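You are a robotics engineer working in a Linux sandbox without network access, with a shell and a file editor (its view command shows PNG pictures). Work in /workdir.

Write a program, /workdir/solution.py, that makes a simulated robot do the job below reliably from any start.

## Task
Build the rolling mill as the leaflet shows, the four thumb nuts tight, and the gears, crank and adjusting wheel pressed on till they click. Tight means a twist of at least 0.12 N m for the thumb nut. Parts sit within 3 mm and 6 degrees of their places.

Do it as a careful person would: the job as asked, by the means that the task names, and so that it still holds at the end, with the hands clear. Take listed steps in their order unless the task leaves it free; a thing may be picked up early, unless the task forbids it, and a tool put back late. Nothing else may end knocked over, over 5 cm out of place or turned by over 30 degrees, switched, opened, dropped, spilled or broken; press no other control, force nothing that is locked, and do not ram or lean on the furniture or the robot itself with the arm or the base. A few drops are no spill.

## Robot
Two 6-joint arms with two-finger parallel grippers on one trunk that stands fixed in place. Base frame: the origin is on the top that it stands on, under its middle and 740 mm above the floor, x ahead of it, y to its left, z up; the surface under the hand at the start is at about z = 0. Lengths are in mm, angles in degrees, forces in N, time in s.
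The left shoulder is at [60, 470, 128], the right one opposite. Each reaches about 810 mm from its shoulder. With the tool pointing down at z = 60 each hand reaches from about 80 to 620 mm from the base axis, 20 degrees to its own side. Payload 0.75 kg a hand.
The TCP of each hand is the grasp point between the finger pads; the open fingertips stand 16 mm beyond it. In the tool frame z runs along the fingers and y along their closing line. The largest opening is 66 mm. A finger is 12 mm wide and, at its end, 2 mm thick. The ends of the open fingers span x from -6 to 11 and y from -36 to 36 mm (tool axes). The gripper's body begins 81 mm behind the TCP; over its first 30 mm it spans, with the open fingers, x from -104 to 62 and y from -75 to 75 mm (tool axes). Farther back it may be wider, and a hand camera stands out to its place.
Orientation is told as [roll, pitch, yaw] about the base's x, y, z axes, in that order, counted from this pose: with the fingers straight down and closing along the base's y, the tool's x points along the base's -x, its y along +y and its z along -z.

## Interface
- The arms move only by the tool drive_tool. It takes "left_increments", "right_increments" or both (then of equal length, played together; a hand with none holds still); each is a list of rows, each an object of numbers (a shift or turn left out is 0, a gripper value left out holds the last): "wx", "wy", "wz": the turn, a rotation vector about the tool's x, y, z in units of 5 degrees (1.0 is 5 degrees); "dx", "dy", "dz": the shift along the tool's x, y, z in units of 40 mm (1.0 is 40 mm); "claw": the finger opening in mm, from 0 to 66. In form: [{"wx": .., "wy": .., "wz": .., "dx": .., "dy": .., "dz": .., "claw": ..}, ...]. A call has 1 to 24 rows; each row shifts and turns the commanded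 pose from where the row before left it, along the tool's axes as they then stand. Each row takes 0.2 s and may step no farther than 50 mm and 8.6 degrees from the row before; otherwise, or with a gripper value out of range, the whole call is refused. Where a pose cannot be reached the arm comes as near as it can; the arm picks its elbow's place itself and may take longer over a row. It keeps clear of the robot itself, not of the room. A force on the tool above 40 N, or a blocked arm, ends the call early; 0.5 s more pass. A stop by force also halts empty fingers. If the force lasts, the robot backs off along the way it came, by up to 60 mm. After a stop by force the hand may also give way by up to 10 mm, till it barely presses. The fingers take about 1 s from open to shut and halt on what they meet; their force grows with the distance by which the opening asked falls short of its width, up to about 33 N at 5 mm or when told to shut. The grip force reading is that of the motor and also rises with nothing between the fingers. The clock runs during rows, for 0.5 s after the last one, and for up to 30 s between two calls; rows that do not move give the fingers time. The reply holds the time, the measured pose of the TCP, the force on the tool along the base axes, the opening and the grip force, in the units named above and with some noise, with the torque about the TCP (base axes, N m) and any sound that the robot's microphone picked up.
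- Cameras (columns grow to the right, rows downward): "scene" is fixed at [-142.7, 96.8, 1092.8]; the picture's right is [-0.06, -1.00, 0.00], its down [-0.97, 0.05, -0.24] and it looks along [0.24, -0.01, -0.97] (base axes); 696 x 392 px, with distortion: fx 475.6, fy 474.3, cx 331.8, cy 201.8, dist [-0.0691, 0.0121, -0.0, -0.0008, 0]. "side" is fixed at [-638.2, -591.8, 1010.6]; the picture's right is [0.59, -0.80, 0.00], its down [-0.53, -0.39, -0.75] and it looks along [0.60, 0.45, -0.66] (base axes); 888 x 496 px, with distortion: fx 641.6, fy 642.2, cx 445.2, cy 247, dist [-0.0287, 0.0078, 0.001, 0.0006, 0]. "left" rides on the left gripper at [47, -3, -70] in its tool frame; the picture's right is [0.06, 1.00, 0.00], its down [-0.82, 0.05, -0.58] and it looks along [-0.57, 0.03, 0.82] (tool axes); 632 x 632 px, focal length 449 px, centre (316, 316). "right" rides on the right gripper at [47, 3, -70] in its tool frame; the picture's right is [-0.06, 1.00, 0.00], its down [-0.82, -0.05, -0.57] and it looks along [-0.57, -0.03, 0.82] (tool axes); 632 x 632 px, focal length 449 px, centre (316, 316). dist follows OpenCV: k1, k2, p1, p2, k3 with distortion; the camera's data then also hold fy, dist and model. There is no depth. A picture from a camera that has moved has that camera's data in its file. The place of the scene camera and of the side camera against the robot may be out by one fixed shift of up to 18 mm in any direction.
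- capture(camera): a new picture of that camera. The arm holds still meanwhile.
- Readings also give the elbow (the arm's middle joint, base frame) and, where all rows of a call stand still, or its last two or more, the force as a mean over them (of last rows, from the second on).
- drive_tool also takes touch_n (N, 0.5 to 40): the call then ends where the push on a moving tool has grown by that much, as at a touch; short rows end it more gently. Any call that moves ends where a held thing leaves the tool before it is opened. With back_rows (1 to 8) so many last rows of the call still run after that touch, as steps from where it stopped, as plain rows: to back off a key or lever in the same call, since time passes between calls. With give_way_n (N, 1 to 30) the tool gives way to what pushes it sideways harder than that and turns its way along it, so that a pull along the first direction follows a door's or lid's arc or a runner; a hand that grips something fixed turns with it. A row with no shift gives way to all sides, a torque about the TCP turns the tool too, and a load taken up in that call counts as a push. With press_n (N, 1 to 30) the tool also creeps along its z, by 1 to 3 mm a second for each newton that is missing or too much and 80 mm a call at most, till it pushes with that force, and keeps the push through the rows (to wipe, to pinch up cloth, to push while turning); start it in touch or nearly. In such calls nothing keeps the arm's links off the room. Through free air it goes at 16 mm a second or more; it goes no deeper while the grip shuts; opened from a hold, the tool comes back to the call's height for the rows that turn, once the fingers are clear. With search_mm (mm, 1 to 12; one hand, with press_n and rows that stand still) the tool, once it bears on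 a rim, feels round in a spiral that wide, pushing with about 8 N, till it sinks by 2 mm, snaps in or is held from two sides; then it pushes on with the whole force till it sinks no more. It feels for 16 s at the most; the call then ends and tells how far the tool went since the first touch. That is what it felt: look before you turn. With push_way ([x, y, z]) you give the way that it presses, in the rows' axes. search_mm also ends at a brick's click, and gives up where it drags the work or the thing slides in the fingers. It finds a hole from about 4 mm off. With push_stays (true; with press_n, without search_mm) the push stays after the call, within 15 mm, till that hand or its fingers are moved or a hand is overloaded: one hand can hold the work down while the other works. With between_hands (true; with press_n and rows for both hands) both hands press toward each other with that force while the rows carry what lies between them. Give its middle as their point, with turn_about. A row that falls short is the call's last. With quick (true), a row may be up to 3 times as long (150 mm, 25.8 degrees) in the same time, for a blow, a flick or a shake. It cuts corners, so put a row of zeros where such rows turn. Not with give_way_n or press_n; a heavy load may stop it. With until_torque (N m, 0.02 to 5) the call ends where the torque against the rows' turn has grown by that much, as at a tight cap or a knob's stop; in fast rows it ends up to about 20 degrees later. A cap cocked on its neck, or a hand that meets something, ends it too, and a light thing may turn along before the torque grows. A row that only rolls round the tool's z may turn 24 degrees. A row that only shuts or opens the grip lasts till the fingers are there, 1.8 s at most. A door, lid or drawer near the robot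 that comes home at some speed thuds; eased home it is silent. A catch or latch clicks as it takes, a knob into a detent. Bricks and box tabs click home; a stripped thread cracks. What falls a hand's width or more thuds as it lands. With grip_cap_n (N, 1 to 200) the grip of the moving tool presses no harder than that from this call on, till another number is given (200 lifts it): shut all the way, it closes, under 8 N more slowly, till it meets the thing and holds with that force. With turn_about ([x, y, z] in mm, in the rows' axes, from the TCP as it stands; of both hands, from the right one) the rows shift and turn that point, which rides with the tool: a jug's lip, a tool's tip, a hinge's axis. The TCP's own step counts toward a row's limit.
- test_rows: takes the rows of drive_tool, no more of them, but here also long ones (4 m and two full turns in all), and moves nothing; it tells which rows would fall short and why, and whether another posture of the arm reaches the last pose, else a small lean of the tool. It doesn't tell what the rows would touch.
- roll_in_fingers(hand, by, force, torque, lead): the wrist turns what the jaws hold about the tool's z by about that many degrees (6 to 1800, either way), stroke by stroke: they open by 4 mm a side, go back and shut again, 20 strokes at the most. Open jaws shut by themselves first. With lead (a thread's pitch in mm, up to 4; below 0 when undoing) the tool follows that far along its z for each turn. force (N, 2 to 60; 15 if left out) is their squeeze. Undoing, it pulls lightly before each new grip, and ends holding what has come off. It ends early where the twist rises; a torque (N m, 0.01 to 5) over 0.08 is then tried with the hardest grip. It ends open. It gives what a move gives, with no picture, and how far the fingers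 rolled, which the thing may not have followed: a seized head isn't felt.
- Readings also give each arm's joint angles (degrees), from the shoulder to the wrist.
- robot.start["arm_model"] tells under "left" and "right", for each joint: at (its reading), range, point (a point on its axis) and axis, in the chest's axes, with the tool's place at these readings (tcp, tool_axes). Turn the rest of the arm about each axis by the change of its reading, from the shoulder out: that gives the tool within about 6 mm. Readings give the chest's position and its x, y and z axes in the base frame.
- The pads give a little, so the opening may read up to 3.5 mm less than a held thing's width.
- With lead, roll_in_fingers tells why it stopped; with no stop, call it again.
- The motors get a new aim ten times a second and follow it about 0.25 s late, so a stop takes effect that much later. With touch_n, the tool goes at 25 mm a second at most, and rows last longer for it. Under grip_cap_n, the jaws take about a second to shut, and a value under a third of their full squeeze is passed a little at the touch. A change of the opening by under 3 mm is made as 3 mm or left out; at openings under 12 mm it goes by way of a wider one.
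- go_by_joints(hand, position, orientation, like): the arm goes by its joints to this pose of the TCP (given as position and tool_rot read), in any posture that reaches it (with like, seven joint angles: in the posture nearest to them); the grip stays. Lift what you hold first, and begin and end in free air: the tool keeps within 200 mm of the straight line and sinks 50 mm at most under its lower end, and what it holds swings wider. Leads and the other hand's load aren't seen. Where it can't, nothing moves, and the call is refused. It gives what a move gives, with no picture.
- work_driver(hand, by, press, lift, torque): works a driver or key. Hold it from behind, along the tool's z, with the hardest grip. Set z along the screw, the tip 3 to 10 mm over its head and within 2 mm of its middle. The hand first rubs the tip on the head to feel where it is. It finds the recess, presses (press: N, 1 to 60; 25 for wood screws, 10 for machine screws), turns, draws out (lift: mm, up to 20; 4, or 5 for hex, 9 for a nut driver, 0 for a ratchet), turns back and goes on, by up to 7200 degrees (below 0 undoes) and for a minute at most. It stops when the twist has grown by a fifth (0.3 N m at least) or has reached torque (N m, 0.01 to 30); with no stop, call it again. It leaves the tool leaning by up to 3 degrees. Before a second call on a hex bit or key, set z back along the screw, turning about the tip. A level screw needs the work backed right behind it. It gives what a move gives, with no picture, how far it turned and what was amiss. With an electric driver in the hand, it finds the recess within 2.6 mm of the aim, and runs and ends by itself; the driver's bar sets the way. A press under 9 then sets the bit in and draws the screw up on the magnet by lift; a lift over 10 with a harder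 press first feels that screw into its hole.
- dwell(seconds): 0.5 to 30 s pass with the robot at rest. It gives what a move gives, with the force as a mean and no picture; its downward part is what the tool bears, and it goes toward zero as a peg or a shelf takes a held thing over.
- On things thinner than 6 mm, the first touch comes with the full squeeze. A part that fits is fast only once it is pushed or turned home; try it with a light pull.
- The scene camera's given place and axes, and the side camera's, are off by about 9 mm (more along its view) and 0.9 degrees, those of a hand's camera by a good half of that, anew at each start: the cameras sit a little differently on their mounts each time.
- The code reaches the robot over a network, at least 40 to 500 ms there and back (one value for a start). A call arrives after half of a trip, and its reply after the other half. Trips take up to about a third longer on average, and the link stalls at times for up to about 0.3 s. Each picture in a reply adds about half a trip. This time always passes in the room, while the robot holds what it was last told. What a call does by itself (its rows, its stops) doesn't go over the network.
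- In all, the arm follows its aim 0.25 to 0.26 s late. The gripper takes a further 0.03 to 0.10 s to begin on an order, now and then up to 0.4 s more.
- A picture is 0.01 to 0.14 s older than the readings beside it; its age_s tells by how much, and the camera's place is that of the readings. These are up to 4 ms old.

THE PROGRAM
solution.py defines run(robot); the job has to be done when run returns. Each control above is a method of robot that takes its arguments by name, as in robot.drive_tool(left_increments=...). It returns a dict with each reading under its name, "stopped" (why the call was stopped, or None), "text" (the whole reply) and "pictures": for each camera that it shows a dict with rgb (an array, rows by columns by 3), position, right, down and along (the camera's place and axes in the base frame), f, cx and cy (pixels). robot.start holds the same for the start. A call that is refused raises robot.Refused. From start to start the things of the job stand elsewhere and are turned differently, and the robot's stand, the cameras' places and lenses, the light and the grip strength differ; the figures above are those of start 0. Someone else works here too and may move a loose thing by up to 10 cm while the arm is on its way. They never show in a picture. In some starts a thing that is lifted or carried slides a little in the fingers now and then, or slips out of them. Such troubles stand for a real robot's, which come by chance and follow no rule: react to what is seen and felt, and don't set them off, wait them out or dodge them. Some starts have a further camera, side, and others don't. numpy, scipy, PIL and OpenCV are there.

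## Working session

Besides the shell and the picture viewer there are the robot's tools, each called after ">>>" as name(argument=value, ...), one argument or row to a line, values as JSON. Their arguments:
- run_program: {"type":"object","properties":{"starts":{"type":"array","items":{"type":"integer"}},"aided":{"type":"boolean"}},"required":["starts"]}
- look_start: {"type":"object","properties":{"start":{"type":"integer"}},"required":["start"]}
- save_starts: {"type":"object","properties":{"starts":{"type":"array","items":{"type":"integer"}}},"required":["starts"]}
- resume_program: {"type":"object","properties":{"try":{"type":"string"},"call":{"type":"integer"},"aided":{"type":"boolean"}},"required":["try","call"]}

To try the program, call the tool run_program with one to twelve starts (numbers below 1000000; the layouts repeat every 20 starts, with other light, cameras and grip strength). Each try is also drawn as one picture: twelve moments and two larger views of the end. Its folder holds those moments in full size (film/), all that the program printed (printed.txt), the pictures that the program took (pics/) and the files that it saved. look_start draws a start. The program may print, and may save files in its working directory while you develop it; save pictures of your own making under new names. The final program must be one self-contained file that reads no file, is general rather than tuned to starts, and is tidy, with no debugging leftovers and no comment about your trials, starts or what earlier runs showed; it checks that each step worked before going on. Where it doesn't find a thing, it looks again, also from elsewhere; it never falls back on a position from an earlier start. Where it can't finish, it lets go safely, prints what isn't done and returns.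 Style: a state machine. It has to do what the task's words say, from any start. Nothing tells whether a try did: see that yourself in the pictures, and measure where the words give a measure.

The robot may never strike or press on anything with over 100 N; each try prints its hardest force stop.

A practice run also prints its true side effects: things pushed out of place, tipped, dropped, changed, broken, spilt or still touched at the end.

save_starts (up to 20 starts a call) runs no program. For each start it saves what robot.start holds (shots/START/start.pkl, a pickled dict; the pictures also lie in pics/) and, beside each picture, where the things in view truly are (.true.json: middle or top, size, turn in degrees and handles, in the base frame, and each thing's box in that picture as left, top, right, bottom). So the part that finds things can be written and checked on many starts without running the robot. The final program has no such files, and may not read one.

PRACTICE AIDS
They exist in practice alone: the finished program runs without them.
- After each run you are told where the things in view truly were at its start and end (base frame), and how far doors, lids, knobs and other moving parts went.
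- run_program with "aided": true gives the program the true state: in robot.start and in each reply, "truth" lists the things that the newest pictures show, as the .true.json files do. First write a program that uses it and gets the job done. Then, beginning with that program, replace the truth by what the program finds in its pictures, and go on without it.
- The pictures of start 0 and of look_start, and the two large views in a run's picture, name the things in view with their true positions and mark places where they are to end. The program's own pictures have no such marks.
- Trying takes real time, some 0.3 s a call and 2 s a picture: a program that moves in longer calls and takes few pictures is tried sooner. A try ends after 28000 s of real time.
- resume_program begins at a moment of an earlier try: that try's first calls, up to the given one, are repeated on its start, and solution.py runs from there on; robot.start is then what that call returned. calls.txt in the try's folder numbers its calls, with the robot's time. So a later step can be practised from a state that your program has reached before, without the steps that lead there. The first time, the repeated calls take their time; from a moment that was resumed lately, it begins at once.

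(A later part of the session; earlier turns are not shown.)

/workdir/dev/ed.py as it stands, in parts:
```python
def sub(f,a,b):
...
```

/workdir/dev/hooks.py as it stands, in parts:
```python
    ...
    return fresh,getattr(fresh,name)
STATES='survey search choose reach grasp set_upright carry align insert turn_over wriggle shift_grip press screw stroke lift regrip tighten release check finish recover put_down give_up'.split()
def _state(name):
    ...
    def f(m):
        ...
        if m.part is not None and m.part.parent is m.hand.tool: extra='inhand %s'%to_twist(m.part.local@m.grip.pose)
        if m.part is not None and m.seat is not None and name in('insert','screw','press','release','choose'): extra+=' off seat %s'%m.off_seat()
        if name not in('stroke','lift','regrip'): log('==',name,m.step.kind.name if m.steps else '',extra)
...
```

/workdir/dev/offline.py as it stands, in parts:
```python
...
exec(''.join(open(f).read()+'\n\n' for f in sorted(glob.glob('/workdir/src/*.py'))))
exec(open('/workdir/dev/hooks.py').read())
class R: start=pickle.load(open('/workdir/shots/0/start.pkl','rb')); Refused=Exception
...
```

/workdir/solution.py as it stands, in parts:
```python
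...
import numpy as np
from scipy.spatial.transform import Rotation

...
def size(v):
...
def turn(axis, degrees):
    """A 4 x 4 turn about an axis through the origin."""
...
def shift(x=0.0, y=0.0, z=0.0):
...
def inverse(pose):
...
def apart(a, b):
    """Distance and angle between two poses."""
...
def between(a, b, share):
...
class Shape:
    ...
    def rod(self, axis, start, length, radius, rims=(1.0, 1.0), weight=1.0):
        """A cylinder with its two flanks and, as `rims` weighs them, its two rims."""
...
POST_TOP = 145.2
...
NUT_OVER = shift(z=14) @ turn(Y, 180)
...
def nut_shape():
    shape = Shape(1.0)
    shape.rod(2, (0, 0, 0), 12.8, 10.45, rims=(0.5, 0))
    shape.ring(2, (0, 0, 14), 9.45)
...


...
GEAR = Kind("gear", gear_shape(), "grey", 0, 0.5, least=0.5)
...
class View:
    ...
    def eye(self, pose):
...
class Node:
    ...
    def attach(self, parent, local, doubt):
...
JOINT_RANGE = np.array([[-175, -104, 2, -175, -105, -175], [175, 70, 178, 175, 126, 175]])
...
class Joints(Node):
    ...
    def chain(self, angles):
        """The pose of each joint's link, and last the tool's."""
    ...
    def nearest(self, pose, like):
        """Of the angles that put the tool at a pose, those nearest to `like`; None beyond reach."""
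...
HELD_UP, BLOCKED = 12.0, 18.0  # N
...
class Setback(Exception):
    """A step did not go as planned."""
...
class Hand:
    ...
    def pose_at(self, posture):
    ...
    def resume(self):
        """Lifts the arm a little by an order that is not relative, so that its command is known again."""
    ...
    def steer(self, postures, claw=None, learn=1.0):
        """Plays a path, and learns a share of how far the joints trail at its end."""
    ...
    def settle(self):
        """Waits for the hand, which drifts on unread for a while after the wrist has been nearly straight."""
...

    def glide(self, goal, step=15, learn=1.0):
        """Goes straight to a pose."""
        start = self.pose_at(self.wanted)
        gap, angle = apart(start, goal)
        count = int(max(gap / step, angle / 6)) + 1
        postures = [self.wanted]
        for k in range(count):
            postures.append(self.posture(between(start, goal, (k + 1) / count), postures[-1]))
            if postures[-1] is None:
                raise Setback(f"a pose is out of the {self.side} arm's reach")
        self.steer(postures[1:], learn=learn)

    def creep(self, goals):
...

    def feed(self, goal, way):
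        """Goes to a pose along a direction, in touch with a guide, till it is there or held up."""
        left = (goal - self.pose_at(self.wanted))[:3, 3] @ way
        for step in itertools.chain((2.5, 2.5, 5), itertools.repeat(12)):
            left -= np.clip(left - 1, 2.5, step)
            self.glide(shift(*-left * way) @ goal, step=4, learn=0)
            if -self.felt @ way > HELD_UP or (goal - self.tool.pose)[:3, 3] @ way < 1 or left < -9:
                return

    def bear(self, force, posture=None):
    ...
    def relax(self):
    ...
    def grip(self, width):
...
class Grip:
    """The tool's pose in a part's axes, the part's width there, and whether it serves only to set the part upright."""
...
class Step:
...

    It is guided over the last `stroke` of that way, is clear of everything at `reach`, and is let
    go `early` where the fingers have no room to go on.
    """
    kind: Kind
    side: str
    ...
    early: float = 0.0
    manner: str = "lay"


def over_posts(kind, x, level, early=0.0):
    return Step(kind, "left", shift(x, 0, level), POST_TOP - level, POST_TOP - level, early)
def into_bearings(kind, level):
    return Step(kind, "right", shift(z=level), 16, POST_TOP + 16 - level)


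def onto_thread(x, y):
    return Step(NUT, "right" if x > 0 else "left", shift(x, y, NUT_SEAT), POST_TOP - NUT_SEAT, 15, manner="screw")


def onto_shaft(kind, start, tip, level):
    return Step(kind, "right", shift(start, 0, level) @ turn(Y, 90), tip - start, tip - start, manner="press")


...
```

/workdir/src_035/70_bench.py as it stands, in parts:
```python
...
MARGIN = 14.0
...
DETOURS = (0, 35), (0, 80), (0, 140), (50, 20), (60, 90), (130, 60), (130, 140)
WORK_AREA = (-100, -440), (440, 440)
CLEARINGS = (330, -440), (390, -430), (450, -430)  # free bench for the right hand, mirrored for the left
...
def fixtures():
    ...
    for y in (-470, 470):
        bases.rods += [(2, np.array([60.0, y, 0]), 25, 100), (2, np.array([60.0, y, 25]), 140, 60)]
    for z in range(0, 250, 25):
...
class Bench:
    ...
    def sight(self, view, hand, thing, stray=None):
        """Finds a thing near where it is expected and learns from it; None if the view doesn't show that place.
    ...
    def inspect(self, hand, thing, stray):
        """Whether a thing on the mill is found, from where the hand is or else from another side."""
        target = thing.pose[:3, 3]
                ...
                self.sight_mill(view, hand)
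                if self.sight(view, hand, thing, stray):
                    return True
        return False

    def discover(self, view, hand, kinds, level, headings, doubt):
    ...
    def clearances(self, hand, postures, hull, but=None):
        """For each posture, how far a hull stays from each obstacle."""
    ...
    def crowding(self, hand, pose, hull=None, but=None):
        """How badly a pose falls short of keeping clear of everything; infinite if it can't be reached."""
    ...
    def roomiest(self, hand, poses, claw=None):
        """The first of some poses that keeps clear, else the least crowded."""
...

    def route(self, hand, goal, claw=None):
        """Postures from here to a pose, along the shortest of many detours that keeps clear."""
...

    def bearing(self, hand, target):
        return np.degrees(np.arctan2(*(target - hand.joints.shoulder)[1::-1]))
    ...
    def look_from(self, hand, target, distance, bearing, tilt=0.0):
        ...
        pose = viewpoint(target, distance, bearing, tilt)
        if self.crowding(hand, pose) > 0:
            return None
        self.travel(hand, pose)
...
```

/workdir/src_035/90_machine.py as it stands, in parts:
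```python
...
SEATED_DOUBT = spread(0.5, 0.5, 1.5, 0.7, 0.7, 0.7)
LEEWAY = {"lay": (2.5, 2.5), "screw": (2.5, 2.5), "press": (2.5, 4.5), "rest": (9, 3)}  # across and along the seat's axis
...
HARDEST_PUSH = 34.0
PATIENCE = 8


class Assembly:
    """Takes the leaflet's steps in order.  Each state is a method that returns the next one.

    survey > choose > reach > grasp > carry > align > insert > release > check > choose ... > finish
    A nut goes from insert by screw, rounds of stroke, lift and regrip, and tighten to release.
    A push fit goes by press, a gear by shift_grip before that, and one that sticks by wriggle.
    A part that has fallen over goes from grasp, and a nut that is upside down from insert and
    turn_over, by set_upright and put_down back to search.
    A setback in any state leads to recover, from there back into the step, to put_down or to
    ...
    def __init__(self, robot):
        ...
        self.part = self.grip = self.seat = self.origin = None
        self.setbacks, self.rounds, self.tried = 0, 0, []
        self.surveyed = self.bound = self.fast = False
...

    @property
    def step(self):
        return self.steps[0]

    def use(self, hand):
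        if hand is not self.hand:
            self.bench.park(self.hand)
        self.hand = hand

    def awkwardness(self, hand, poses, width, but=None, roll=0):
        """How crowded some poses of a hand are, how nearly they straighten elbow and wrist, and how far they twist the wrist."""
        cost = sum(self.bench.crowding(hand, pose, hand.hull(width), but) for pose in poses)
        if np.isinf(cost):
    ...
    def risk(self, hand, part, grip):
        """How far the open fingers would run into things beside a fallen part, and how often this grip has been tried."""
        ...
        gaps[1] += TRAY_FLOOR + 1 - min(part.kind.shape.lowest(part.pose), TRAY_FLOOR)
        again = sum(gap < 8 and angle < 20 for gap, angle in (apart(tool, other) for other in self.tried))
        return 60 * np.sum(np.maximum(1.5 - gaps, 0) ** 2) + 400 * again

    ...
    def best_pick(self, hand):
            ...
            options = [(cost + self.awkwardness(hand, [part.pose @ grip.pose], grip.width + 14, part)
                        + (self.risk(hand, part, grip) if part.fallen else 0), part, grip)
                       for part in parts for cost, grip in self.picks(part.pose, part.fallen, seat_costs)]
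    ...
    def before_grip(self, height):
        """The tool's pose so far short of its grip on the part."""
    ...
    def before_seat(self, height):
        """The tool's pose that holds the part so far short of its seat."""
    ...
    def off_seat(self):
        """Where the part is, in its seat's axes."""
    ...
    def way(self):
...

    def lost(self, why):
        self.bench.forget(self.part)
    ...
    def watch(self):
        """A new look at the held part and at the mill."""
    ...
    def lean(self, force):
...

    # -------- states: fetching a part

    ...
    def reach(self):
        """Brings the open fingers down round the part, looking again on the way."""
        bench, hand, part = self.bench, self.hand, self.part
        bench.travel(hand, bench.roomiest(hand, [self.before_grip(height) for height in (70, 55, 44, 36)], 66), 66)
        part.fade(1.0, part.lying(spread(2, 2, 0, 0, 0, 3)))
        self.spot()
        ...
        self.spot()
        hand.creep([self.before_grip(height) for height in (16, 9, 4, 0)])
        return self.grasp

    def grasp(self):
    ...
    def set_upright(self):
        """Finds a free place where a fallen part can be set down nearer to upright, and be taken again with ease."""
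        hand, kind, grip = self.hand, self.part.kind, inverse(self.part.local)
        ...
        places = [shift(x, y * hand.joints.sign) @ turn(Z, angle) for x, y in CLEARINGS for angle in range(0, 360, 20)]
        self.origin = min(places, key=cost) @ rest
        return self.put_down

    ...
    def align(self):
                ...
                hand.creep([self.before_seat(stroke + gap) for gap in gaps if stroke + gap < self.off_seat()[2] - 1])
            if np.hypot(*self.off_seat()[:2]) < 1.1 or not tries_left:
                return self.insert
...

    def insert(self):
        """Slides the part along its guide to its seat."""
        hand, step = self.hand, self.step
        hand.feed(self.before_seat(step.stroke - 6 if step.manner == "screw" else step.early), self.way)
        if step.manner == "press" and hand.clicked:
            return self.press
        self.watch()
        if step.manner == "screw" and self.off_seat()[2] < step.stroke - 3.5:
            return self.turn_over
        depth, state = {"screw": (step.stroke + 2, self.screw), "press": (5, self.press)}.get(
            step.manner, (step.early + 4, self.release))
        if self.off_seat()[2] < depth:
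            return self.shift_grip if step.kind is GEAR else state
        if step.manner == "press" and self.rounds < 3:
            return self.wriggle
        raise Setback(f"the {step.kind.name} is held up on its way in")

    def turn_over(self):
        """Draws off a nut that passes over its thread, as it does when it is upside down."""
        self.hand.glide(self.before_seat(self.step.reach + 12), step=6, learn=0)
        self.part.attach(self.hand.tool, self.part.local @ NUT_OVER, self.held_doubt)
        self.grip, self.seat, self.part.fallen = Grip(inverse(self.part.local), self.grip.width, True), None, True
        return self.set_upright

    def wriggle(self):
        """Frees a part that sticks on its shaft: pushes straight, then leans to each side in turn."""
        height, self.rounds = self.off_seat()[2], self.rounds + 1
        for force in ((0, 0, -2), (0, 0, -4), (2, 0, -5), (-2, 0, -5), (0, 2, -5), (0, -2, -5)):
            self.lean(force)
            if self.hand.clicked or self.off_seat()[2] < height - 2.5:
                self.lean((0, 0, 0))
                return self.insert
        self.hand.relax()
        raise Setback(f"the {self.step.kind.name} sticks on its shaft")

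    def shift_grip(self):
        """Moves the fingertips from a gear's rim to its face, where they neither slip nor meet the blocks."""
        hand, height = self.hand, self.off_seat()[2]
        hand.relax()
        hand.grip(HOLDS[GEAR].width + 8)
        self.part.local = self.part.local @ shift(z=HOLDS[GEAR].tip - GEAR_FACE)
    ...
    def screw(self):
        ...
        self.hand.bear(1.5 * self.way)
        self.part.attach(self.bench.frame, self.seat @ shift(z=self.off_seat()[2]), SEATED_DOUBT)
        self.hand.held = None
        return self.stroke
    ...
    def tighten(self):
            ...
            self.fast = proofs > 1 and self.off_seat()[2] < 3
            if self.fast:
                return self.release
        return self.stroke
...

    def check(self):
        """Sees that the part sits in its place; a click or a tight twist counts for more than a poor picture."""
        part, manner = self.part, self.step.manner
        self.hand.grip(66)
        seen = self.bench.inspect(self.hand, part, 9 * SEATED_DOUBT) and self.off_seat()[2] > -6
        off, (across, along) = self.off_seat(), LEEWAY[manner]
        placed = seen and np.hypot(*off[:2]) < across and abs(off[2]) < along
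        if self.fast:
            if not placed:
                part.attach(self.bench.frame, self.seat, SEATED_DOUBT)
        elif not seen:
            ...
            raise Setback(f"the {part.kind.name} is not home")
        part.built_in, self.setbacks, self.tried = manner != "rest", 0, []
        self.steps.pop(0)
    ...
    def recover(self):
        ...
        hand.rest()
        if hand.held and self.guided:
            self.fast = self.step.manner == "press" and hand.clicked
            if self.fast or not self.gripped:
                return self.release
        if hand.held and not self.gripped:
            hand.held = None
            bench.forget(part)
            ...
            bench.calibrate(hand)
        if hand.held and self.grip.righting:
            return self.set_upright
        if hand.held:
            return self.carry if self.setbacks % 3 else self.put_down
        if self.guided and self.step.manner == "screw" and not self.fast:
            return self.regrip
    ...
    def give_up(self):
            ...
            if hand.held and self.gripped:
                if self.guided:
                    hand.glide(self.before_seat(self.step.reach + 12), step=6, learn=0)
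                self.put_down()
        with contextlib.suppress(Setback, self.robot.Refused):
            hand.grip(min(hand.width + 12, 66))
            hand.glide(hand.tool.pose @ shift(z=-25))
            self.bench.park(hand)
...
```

```bash
cd /workdir; cat > /tmp/e1.py <<'E'
exec(open('/workdir/dev/ed.py').read())
sub('00','from scipy.spatial.transform import Rotation','from scipy.sparse.csgraph import dijkstra\nfrom scipy.spatial.transform import Rotation')
sub('30','shape.rod(2, (0, 0, 0), 12.8, 10.45, rims=(0.5, 0))','shape.rod(2, (0, 0, 0), 12.8, 10.45, rims=(0.5, 0.7))')

# ---- hand
sub('60','''    def glide(self, goal, step=15, learn=1.0):
        """Goes straight to a pose."""
        start = self.pose_at(self.wanted)
        gap, angle = apart(start, goal)
        count = int(max(gap / step, angle / 6)) + 1
        postures = [self.wanted]
        for k in range(count):
            postures.append(self.posture(between(start, goal, (k + 1) / count), postures[-1]))
            if postures[-1] is None:
                raise Setback(f"a pose is out of the {self.side} arm's reach")
        self.steer(postures[1:], learn=learn)
''','''    def follow(self, poses, learn=1.0):
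        postures = [self.wanted]
        for pose in poses:
            postures.append(self.posture(pose, postures[-1]))
            if postures[-1] is None:
                raise Setback(f"a pose is out of the {self.side} arm's reach")
        self.steer(postures[1:], learn=learn)

    def glide(self, goal, step=15, learn=1.0):
        """Goes straight to a pose."""
        start = self.pose_at(self.wanted)
        gap, angle = apart(start, goal)
        count = int(max(gap / step, angle / 6)) + 1
        self.follow([between(start, goal, (k + 1) / count) for k in range(count)], learn)

    def retreat(self, move):
        """Draws the hand back by a shift, as nearly straight as the joints allow."""
        start, postures = self.joints.place(self.wanted), [self.wanted]
        for share in np.linspace(0, 1, int(size(move) / 6) + 2)[1:]:
            angles = self.joints.nearest(shift(*share * move) @ start, postures[-1])
            if angles is not None:
                postures.append(np.clip(angles, JOINT_RANGE[0] + 3, JOINT_RANGE[1] - 3))
        self.steer(postures, learn=0)
''')
sub('60','''    def feed(self, goal, way):
        """Goes to a pose along a direction, in touch with a guide, till it is there or held up."""
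        left = (goal - self.pose_at(self.wanted))[:3, 3] @ way
        for step in itertools.chain((2.5, 2.5, 5), itertools.repeat(12)):
            left -= np.clip(left - 1, 2.5, step)
            self.glide(shift(*-left * way) @ goal, step=4, learn=0)
            if -self.felt @ way > HELD_UP or (goal - self.tool.pose)[:3, 3] @ way < 1 or left < -9:
                return
''','''    def feed(self, goal, way, lag=np.inf):
        """Goes to a pose along a direction, in touch with a guide, till it is there, is held up, or trails by `lag`."""
        left = (goal - self.pose_at(self.wanted))[:3, 3] @ way
        for step in itertools.chain((2.5, 2.5, 5), itertools.repeat(12)):
            left -= np.clip(left - 1, 2.5, min(step, lag))
            self.glide(shift(*-left * way) @ goal, step=4, learn=0)
            short = (goal - self.tool.pose)[:3, 3] @ way
            if -self.felt @ way > HELD_UP or short < 1 or short > left + lag or left < -9:
                return
''')

# ---- bench
sub('70','np.array([60.0, y, 25]), 140, 60)]','np.array([60.0, y, 25]), 140, 85)]')
sub('70','WORK_AREA =','HAVENS = (30, -10, 85), (60, -10, 85)  # waist, shoulder and elbow with which the wrist has room for any turn\nBARRED = 1e6\nWORK_AREA =')
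s=open('/workdir/src/70_bench.py').read()
a=s.index('    def route('); b=s.index('    def bearing(')
s=s[:a]+'''    def waypoints(self, hand, first, last):
        """Postures that a way between two others may pass, in order: lifted off the direct way, or high above the bench."""
        def lifted(shares):
            for share, (ahead, up) in itertools.product(shares, DETOURS):
                posture = first + share * (last - first)
                yield hand.posture(shift(ahead, 0, up) @ hand.pose_at(posture), posture)

        havens = [np.r_[arm, posture[3:]] for posture in (first, last) for arm in HAVENS]
        stops = [first, *lifted((0, 0.15, 0.35)), *havens, *lifted((0.6, 0.85, 1)), last]
        return [posture for posture in stops if posture is not None]

    def route(self, hand, goal, claw=None):
        """Postures from here to a pose, along the shortest of many detours that keeps clear; None if none does."""
        first, last, hull = hand.wanted, hand.posture(goal), hand.hull(claw)
        if last is None:
            return None
        needed = np.minimum(self.clearances(hand, [first, last], hull).min(axis=0) - 1, MARGIN)
        stops, paths = self.waypoints(hand, first, last), {}
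        poses = np.array([hand.pose_at(posture) for posture in stops])
        costs = np.triu(size(poses[:, None, :3, 3] - poses[:, :3, 3]) + 10, 1)
        while True:
            totals, before = dijkstra(costs, indices=0, return_predecessors=True)
            if totals[-1] > BARRED:
                return None
            legs = [(before[-1], len(stops) - 1)]
            while legs[0][0]:
                legs.insert(0, (before[legs[0][0]], legs[0][0]))
            if all(leg in paths for leg in legs):
                return [posture for leg in legs for posture in paths[leg]]
            for a, b in set(legs) - set(paths):
                gap, angle = apart(poses[a], poses[b])
                count = int(max(gap / 24, angle / 7, np.abs(stops[b] - stops[a]).max() / 7)) + 1
                paths[a, b] = np.linspace(stops[a], stops[b], count + 1)[1:]
                gaps = self.clearances(hand, paths[a, b], hull).min(axis=0)
                costs[a, b] += 200 * np.any(gaps < needed) + 150 * np.maximum(needed - gaps, 0).sum()
                costs[a, b] += BARRED * np.any(gaps < np.minimum(needed - 3, 4))

    def travel(self, hand, goal, claw=None):
        if hand.adrift:
            hand.resume()
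        path = self.route(hand, goal, claw)
        if path is None:
            raise Setback(f"the {hand.side} arm finds no free way")
        hand.steer(path, claw)
        if min(abs(posture[4]) for posture in path) < 30:
            hand.settle()

'''+s[b:]
open('/workdir/src/70_bench.py','w').write(s)
sub('70','if self.crowding(hand, pose) > 0:\n            return None','if self.crowding(hand, pose) > 0 or self.route(hand, pose) is None:\n            return None')
sub('70','''        """Whether a thing on the mill is found, from where the hand is or else from another side."""''','''        """Looks at a thing on the mill from where the hand is, then from other sides, and yields whenever it is found."""''')
sub('70','''                if self.sight(view, hand, thing, stray):
                    return True
        return False
''','''                if self.sight(view, hand, thing, stray):
                    yield
''')

# ---- steps
sub('80','''    It is guided over the last `stroke` of that way, is clear of everything at `reach`, and is let
    go `early` where the fingers have no room to go on.
''','''    It is guided over the last `stroke` of that way, is clear of everything at `reach`, and is let
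    go `early` where the fingers have no room to go on.  It has to meet its guide within `play`,
    and the hand may trail its command by `lag` on the way.
''')
sub('80','''    manner: str = "lay"
''','''    manner: str = "lay"
    play: tuple = (1.1, 1.1)
    lag: float = np.inf
''')
sub('80','16, POST_TOP + 16 - level)','16, POST_TOP + 16 - level, play=(0.6, 1.5))')
sub('80','15, manner="screw")','15, manner="screw", lag=6)')
sub('80','tip - start, tip - start, manner="press")','tip - start, tip - start, manner="press", lag=3)')

# ---- machine
sub('90','PATIENCE = 8\n','''PATIENCE = 8
# A push in the seat's axes, and the axis to rock about, if any.
WRIGGLES = (((0, 0, -2), None), ((0, 0, -4), None), ((-2, 0, -4), None), ((0, 0, -4), Y), ((0, 0, -4), X),
            ((2, 0, -4), None), ((0, 2, -4), None), ((0, -2, -4), None), ((-1, 0, -6), Y), ((-1, 0, -6), X))


def repeats(pose, earlier):
    return sum(gap < 8 and angle < 20 for gap, angle in (apart(pose, other) for other in earlier))
''')
sub('90','''    survey > choose > reach > grasp > carry > align > insert > release > check > choose ... > finish
    A nut goes from insert by screw, rounds of stroke, lift and regrip, and tighten to release.
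    A push fit goes by press, a gear by shift_grip before that, and one that sticks by wriggle.
    A part that has fallen over goes from grasp, and a nut that is upside down from insert and
''','''    survey > choose > reach > grasp > carry > align > insert > gauge > release > check > choose ... > finish
    A nut goes from gauge by screw, rounds of stroke, lift and regrip, and tighten to release.
    A push fit goes by press, a gear by shift_grip before that, and one that sticks by wriggle.
    A part that has fallen over goes from grasp, and a nut that is upside down from gauge and
''')
sub('90','self.setbacks, self.rounds, self.tried = 0, 0, []','self.setbacks, self.rounds, self.tried, self.foiled = 0, 0, [], []')
sub('90','''        again = sum(gap < 8 and angle < 20 for gap, angle in (apart(tool, other) for other in self.tried))
        return 60 * np.sum(np.maximum(1.5 - gaps, 0) ** 2) + 400 * again''','''        return 60 * np.sum(np.maximum(1.5 - gaps, 0) ** 2) + 400 * repeats(tool, self.tried)''')
sub('90','''                        + (self.risk(hand, part, grip) if part.fallen else 0), part, grip)''','''                        + (self.risk(hand, part, grip) if part.fallen else 400 * repeats(part.pose @ grip.pose, self.foiled)),
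                        part, grip)''')
sub('90','''    def lost(self, why):''','''    @property
    def askew(self):
        """Whether the part has swung round between the pads."""
        return apart(self.part.local @ self.grip.pose, np.eye(4))[1] > 6

    @property
    def fits_back(self):
        """Whether the held part came from the bench, and the hand has as much room to set it back as it had to take it."""
        then, now = (self.bench.crowding(self.hand, self.origin @ grip) for grip in (self.grip.pose, inverse(self.part.local)))
        return self.origin[2, 3] < 40 and now < then + 100 and not self.grip.righting

    def lost(self, why):''')
sub('90','''    # -------- states: fetching a part''','''    def rock(self, axis):
        """Tilts the part to and fro about an axis of its seat, under the push that it bears."""
        place = self.bench.frame.pose @ self.seat @ shift(z=self.off_seat()[2])
        angles = 2.5 * np.sin(np.linspace(0, 2 * np.pi, 13)[1:])
        self.hand.follow([place @ turn(axis, angle) @ inverse(self.part.local) for angle in angles], learn=0)

    def draw_off(self):
        self.hand.retreat((self.off_seat()[2] - self.step.reach - 12) * self.way)

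    # -------- states: fetching a part''')
sub('90','''        bench, hand, part = self.bench, self.hand, self.part
        bench.travel(hand, bench.roomiest(hand, [self.before_grip(height)''','''        bench, hand, part = self.bench, self.hand, self.part
        self.foiled.append(self.before_grip(0))
        bench.travel(hand, bench.roomiest(hand, [self.before_grip(height)''')
sub('90','''for height in (16, 9, 4, 0)])
        return self.grasp''','''for height in (16, 9, 4, 0)])
        self.foiled.pop()
        return self.grasp''')
sub('90','''"""Finds a free place where a fallen part can be set down nearer to upright, and be taken again with ease."""''','''"""Finds a free place where the held part can be set down as near to upright as may be, and be taken again with ease."""''')
sub('90','''        self.origin = min(places, key=cost) @ rest
''','''        self.origin, self.seat, self.part.fallen = min(places, key=cost) @ rest, None, True
        self.grip = Grip(grip, self.grip.width, True)
''')
sub('90','if np.hypot(*self.off_seat()[:2]) < 1.1 or not tries_left:','if size(self.off_seat()[:2] / self.step.play) < 1 or not tries_left:')
s=open('/workdir/src/90_machine.py').read()
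a=s.index('    def insert('); b=s.index('    def shift_grip(')
s=s[:a]+'''    def insert(self):
        """Slides the part along its guide to its seat."""
        step = self.step
        self.hand.feed(self.before_seat(step.stroke - 6 if step.manner == "screw" else step.early), self.way, step.lag)
        return self.gauge

    def gauge(self):
        """Sees how far in the part has got."""
        step = self.step
        if step.manner == "press" and self.hand.clicked:
            return self.press
        self.watch()
        height = self.off_seat()[2]
        if step.manner == "screw":
            return self.turn_over if height < step.stroke - 3.5 else self.screw
        if step.manner == "press" and height < (5, 5, 8)[self.rounds]:
            return self.shift_grip if step.kind is GEAR else self.press
        if step.manner == "press" and self.rounds < 2:
            return self.wriggle
        if step.manner != "press" and height < step.early + np.clip(step.stroke / 4, 4, 8):
            return self.release
        self.hand.relax()
        raise Setback(f"the {step.kind.name} is held up on its way in")

    def turn_over(self):
        """Draws off a nut that passes over its thread, as it does when it is upside down."""
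        self.draw_off()
        self.part.attach(self.hand.tool, self.part.local @ NUT_OVER, self.held_doubt)
        return self.set_upright

    def wriggle(self):
        """Works on a part that sticks on its shaft, in one way after another, and keeps to a way while it slides."""
        self.rounds += 1
        for force, axis in WRIGGLES:
            height = np.inf
            while self.off_seat()[2] < height - 1:
                height = self.off_seat()[2]
                if self.hand.clicked or height < 3:
                    return self.gauge
                self.lean(force)
                if axis is not None:
                    self.rock(axis)
        self.lean((0, 0, 0))
        return self.gauge

'''+s[b:]
a=s.index('    def check('); b=s.index('        if self.fast:\n            if not placed')
s=s[:a]+'''    def check(self):
        """Sees that the part sits in its place; a click or a tight twist counts for more than a poor picture."""
        part, manner, seen, placed = self.part, self.step.manner, False, False
        self.hand.grip(66)
        for _ in self.bench.inspect(self.hand, part, 9 * SEATED_DOUBT):
            off, (across, along) = self.off_seat(), LEEWAY[manner]
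            seen, placed = off[2] > -6, size(off[:2]) < across and abs(off[2]) < along
            if placed or manner != "lay":
                break
'''+s[b:]
open('/workdir/src/90_machine.py','w').write(s)
sub('90','''        self.part.attach(self.bench.frame, self.seat @ shift(z=self.off_seat()[2]), SEATED_DOUBT)
        self.hand.held = None''','''        self.part.attach(self.bench.frame, self.seat @ shift(z=self.step.stroke - 1), SEATED_DOUBT)
        self.hand.held = None''')
sub('90','part.built_in, self.setbacks, self.tried = manner != "rest", 0, []','part.built_in, self.setbacks, self.tried, self.foiled = manner != "rest", 0, [], []')
sub('90','''        if hand.held and self.guided:
            hand.glide(self.before_seat(self.step.reach + 12), step=6, learn=0)
        elif hand.tool.pose[2, 3] < 220:
            hand.glide(shift(*25 * (-hand.tool.pose[:3, 2])) @ hand.tool.pose)
''','''        if hand.held and self.guided:
            self.draw_off()
        elif hand.tool.pose[2, 3] < 220:
            with contextlib.suppress(Setback):
                hand.retreat(-25 * hand.tool.pose[:3, 2])
''')
sub('90','''        if hand.held and self.grip.righting:
            return self.set_upright
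        if hand.held:
            return self.carry if self.setbacks % 3 else self.put_down
''','''        if hand.held and self.setbacks % 3 and not (self.grip.righting or self.askew):
            return self.carry
        if hand.held:
            return self.put_down if self.fits_back else self.set_upright
''')
sub('90','''                if self.guided:
                    hand.glide(self.before_seat(self.step.reach + 12), step=6, learn=0)
                self.put_down()''','''                if self.guided:
                    self.draw_off()
                if not self.fits_back:
                    self.set_upright()
                self.put_down()''')
sub('90','hand.glide(hand.tool.pose @ shift(z=-25))','hand.retreat(-25 * hand.tool.pose[:3, 2])')
sub('dev/hooks.py','align insert turn_over','align insert gauge turn_over')
sub('dev/hooks.py',"name in('insert','screw','press','release','choose')","name in('insert','gauge','wriggle','screw','press','release','choose')")
E
python3 /tmp/e1.py && grep -n "np.hypot(\*\(self.off_seat()\|off\)" src/90*; python3 dev/build.py; python3 -m pyflakes solution.py 2>&1 | head
```

```text
154:        return np.hypot(*self.off_seat()[:2]) < (20 if self.step.manner == "press" else 12) and self.off_seat()[2] < self.step.reach + 2
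378:            if hand.clicked or -hand.felt @ self.way > HARDEST_PUSH or off[2] < -4.5 or np.hypot(*off[:2]) > 9:
420:        if not bench.sight(view, hand, self.part, 9 * SEATED_DOUBT) or np.hypot(*self.off_seat()[:2]) > 3:
2255 lines
python3.13: No module named pyflakes
```

```bash
cd /workdir && ls && ls dev src && wc -l src/* solution.py && cat dev/mock.py
```

```text
dev
pics
runs
shots
solution.py
src
src_030
src_031
src_033
src_035
start0
dev:
armplot.py
base.py
build.py
dplot.py
ed.py
feeds.py
geo0.py
geo1.py
hooks.py
inserts.py
kin.py
landings.py
lib0.py
lib1.py
mock.py
mont.py
offline.py
raw.py
replay.py
sagfit.py
sfm.py
show.py
slides.py
t_flip.py
t_groove.py
t_nut.py
t_pairs.py
t_plan.py
t_stray.py
t_yaw.py
tight.py
votes.py
x_cfg.py
x_collect.py
x_drop.py
x_drop2.py
x_fric.py
x_nut.py
x_play.py
x_run.py
x_screw.py
x_skip.py
x_survey.py
zoom.py

src:
00_head.py
10_geometry.py
20_shape.py
30_parts.py
40_view.py
45_fallen.py
50_belief.py
55_joints.py
60_hand.py
70_bench.py
80_steps.py
90_machine.py
    19 src/00_head.py
    90 src/10_geometry.py
   149 src/20_shape.py
   186 src/30_parts.py
   235 src/40_view.py
   100 src/45_fallen.py
    86 src/50_belief.py
    74 src/55_joints.py
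   289 src/60_hand.py
   337 src/70_bench.py
   130 src/80_steps.py
   548 src/90_machine.py
  2253 solution.py
  4496 total
"""dry run on a kinematic mock: reach, clearance and code errors on all layouts"""
import glob,json,sys,time
exec(''.join(open(f).read()+'\n\n' for f in sorted(glob.glob('/workdir/src/*.py'))))
np.set_printoptions(precision=1,suppress=True,linewidth=200)
import pickle
DBG={'last':{'t':0,'left_wrist_force':0,'right_wrist_force':0}}
def log(*a): pass
NAMES={k.name:k for k in STOCK}
def layout(n):
    seen={}
    for f in sorted(glob.glob(f'/workdir/shots/{n}/pics/*.true.json')):
        for t in json.load(open(f))['things']: seen[(t['name'],tuple(t['centre']))]=t
    out=[]; gears=[]
    for t in seen.values():
        x,y,_=t['centre']
        if t['name']=='mill frame': out.append((FRAME,shift(x,y,0)@turn(Z,t['yaw'])))
        else:
            k=NAMES[t['name']]; yaw=t['yaw']
            if k in(PLAIN,GROOVED): yaw=(yaw%90)-180 if (yaw%90)>45 else (yaw%90)-90; T=shift(x,y,22)@turn(Z,yaw)@shift(-15 if k is PLAIN else -6)
            else: T=shift(x,y,6)@turn(Z,yaw)
            out.append((k,T))
            if k is GEAR: gears.append(T)
    g=max(gears,key=lambda T:T[1,3]); ref=inverse(shift(154.1,-167.4,6)@turn(Z,-96.5))
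    out+=[(CRANK,g@ref@shift(91.1,-174.5,6)@turn(Z,-96.5)),(WHEEL,g@ref@shift(134.5,-304.3,6))]
    return out
class Robot:
    Refused=type('Refused',(Exception,),{})
    def __init__(s,n): s.start=pickle.load(open(f'/workdir/shots/{n}/start.pkl','rb')); s.n=0
    def reply(s,text=''):
        s.n+=1; r={'stopped':None,'text':text+'heard: click'}
        for side,h in s.m.bench.hands.items():
            q=h.wanted; T=h.joints.place(q)
            r[side+'_joint angles']=np.insert(q,2,0); r[side+'_position']=T[:3,3]; r[side+'_tool_rot']=Rotation.from_matrix((T@DOWNWARD)[:3,:3]).as_euler('xyz',degrees=True)
            r[side+'_wrist_force']=r[side+'_wrist_torque']=[0,0,0]; r[side+'_grip_width']=s.w.get(side,66)
        return r
    w={}
    def drive_tool(s,**k):
        for side in('left','right'):
            for row in k.get(side+'_increments',[]):
                if 'claw' in row: s.w[side]=row['claw'] or HOLDS[s.m.part.kind].width
        return s.reply()
    def dwell(s,**k): return s.reply()
    def go_by_joints(s,**k): return s.reply()
    def roll_in_fingers(s,**k): return s.reply('the twist rose tight')
Bench.view=lambda s,h,shot=None:None
Hand.photo=lambda s:(None,None)
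Bench.sight=lambda s,*a,**k:True
old_route=Bench.route
def route(s,hand,goal,claw=None):
    p=old_route(s,hand,goal,claw); c=s.clearances(hand,p,hand.hull()); e=s.clearances(hand,[hand.wanted,p[-1]],hand.hull()).min(0)
    short=np.minimum(e-1,MARGIN)-c.min(0)
    if c.min()<7: NOTES.append('route %s %s col%d gap %.0f (ends %.0f)'%(M.state,M.step.kind.name[:6] if M.steps else '',c.min(0).argmin(),c.min(),e[c.min(0).argmin()]))
    return p
Bench.route=route
if __name__=='__main__':
  verbose='-v' in sys.argv
  for n in [int(a) for a in sys.argv[1:] if a!='-v'] or range(20):
    r=Robot(n); M=r.m=Assembly(r); b=M.bench; NOTES=[]; t0=time.time(); M.state='park'
    for k,T in layout(n): b.things.append(Thing(b.belief,k)); b.things[-1].local=T
    b.frame=[t for t in b.things if t.kind is FRAME][0]
    for h in b.hands.values(): b.park(h)
    M.hand=b.hands['left']; st=M.choose; minq3=180
    while st:
        M.state=st.__name__; h=M.hand; minq3=min(minq3,h.wanted[2])
        if M.state in('grasp','release','screw'):
            c=b.clearances(h,[h.wanted],h.hull(HOLDS[M.part.kind].width+(14 if M.state=='grasp' else 10))[:len(BODY)+36],M.part)[0]
            c[1]+=6
            if verbose: print(' ',M.state,M.step.kind.name,h.side,'q',h.wanted.round(0),'gap %.1f col %d'%(c.min(),c.argmin()),'body %.0f'%b.clearances(h,[h.wanted],BODY)[0].min())
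            elif c.min()<(-2.5 if M.state=='release' else 2) or c[2:5].min()<7: NOTES.append('%s %s gap %.1f col%d'%(M.state,M.step.kind.name[:6],c.min(),c.argmin()))
        if M.state=='grasp' and M.part.kind in(GEAR,CRANK,WHEEL): NOTES.append('%s%.0f'%(M.part.kind.name[0],np.degrees(np.arccos(-M.grip.pose[2,2]))))
        if M.state=='insert' and M.step.manner=='press' and M.part.kind is not WHEEL: NOTES.append('q45 %.0f %.0f'%tuple(h.wanted[3:5]))
        if M.state=='insert' and M.part.kind.period==180: NOTES.append('y%.0f'%abs(heading(M.seat)))
        if M.state=='stroke':
            sw=tuple(map(int,M.sweep(h)))
            if sw!=(-160,160) or h.rolled>-100: NOTES.append('sweep %s from %.0f'%(sw,h.rolled))
            M.part.local=M.seat; M.fast=True; st=M.release
        if M.state=='insert' and M.step.manner=='screw': h.glide(M.before_seat(7)); st=M.screw
        try: st=st()
        except Setback as e: NOTES.append('SETBACK %s %s %s'%(M.state,M.step.kind.name,e)); break
    print(n,b.frame.pose[:2,3],'%.0f'%heading(b.frame.pose),'calls',r.n,'q3 %.0f'%minq3,'%.0fs'%(time.time()-t0),NOTES,flush=True)
```

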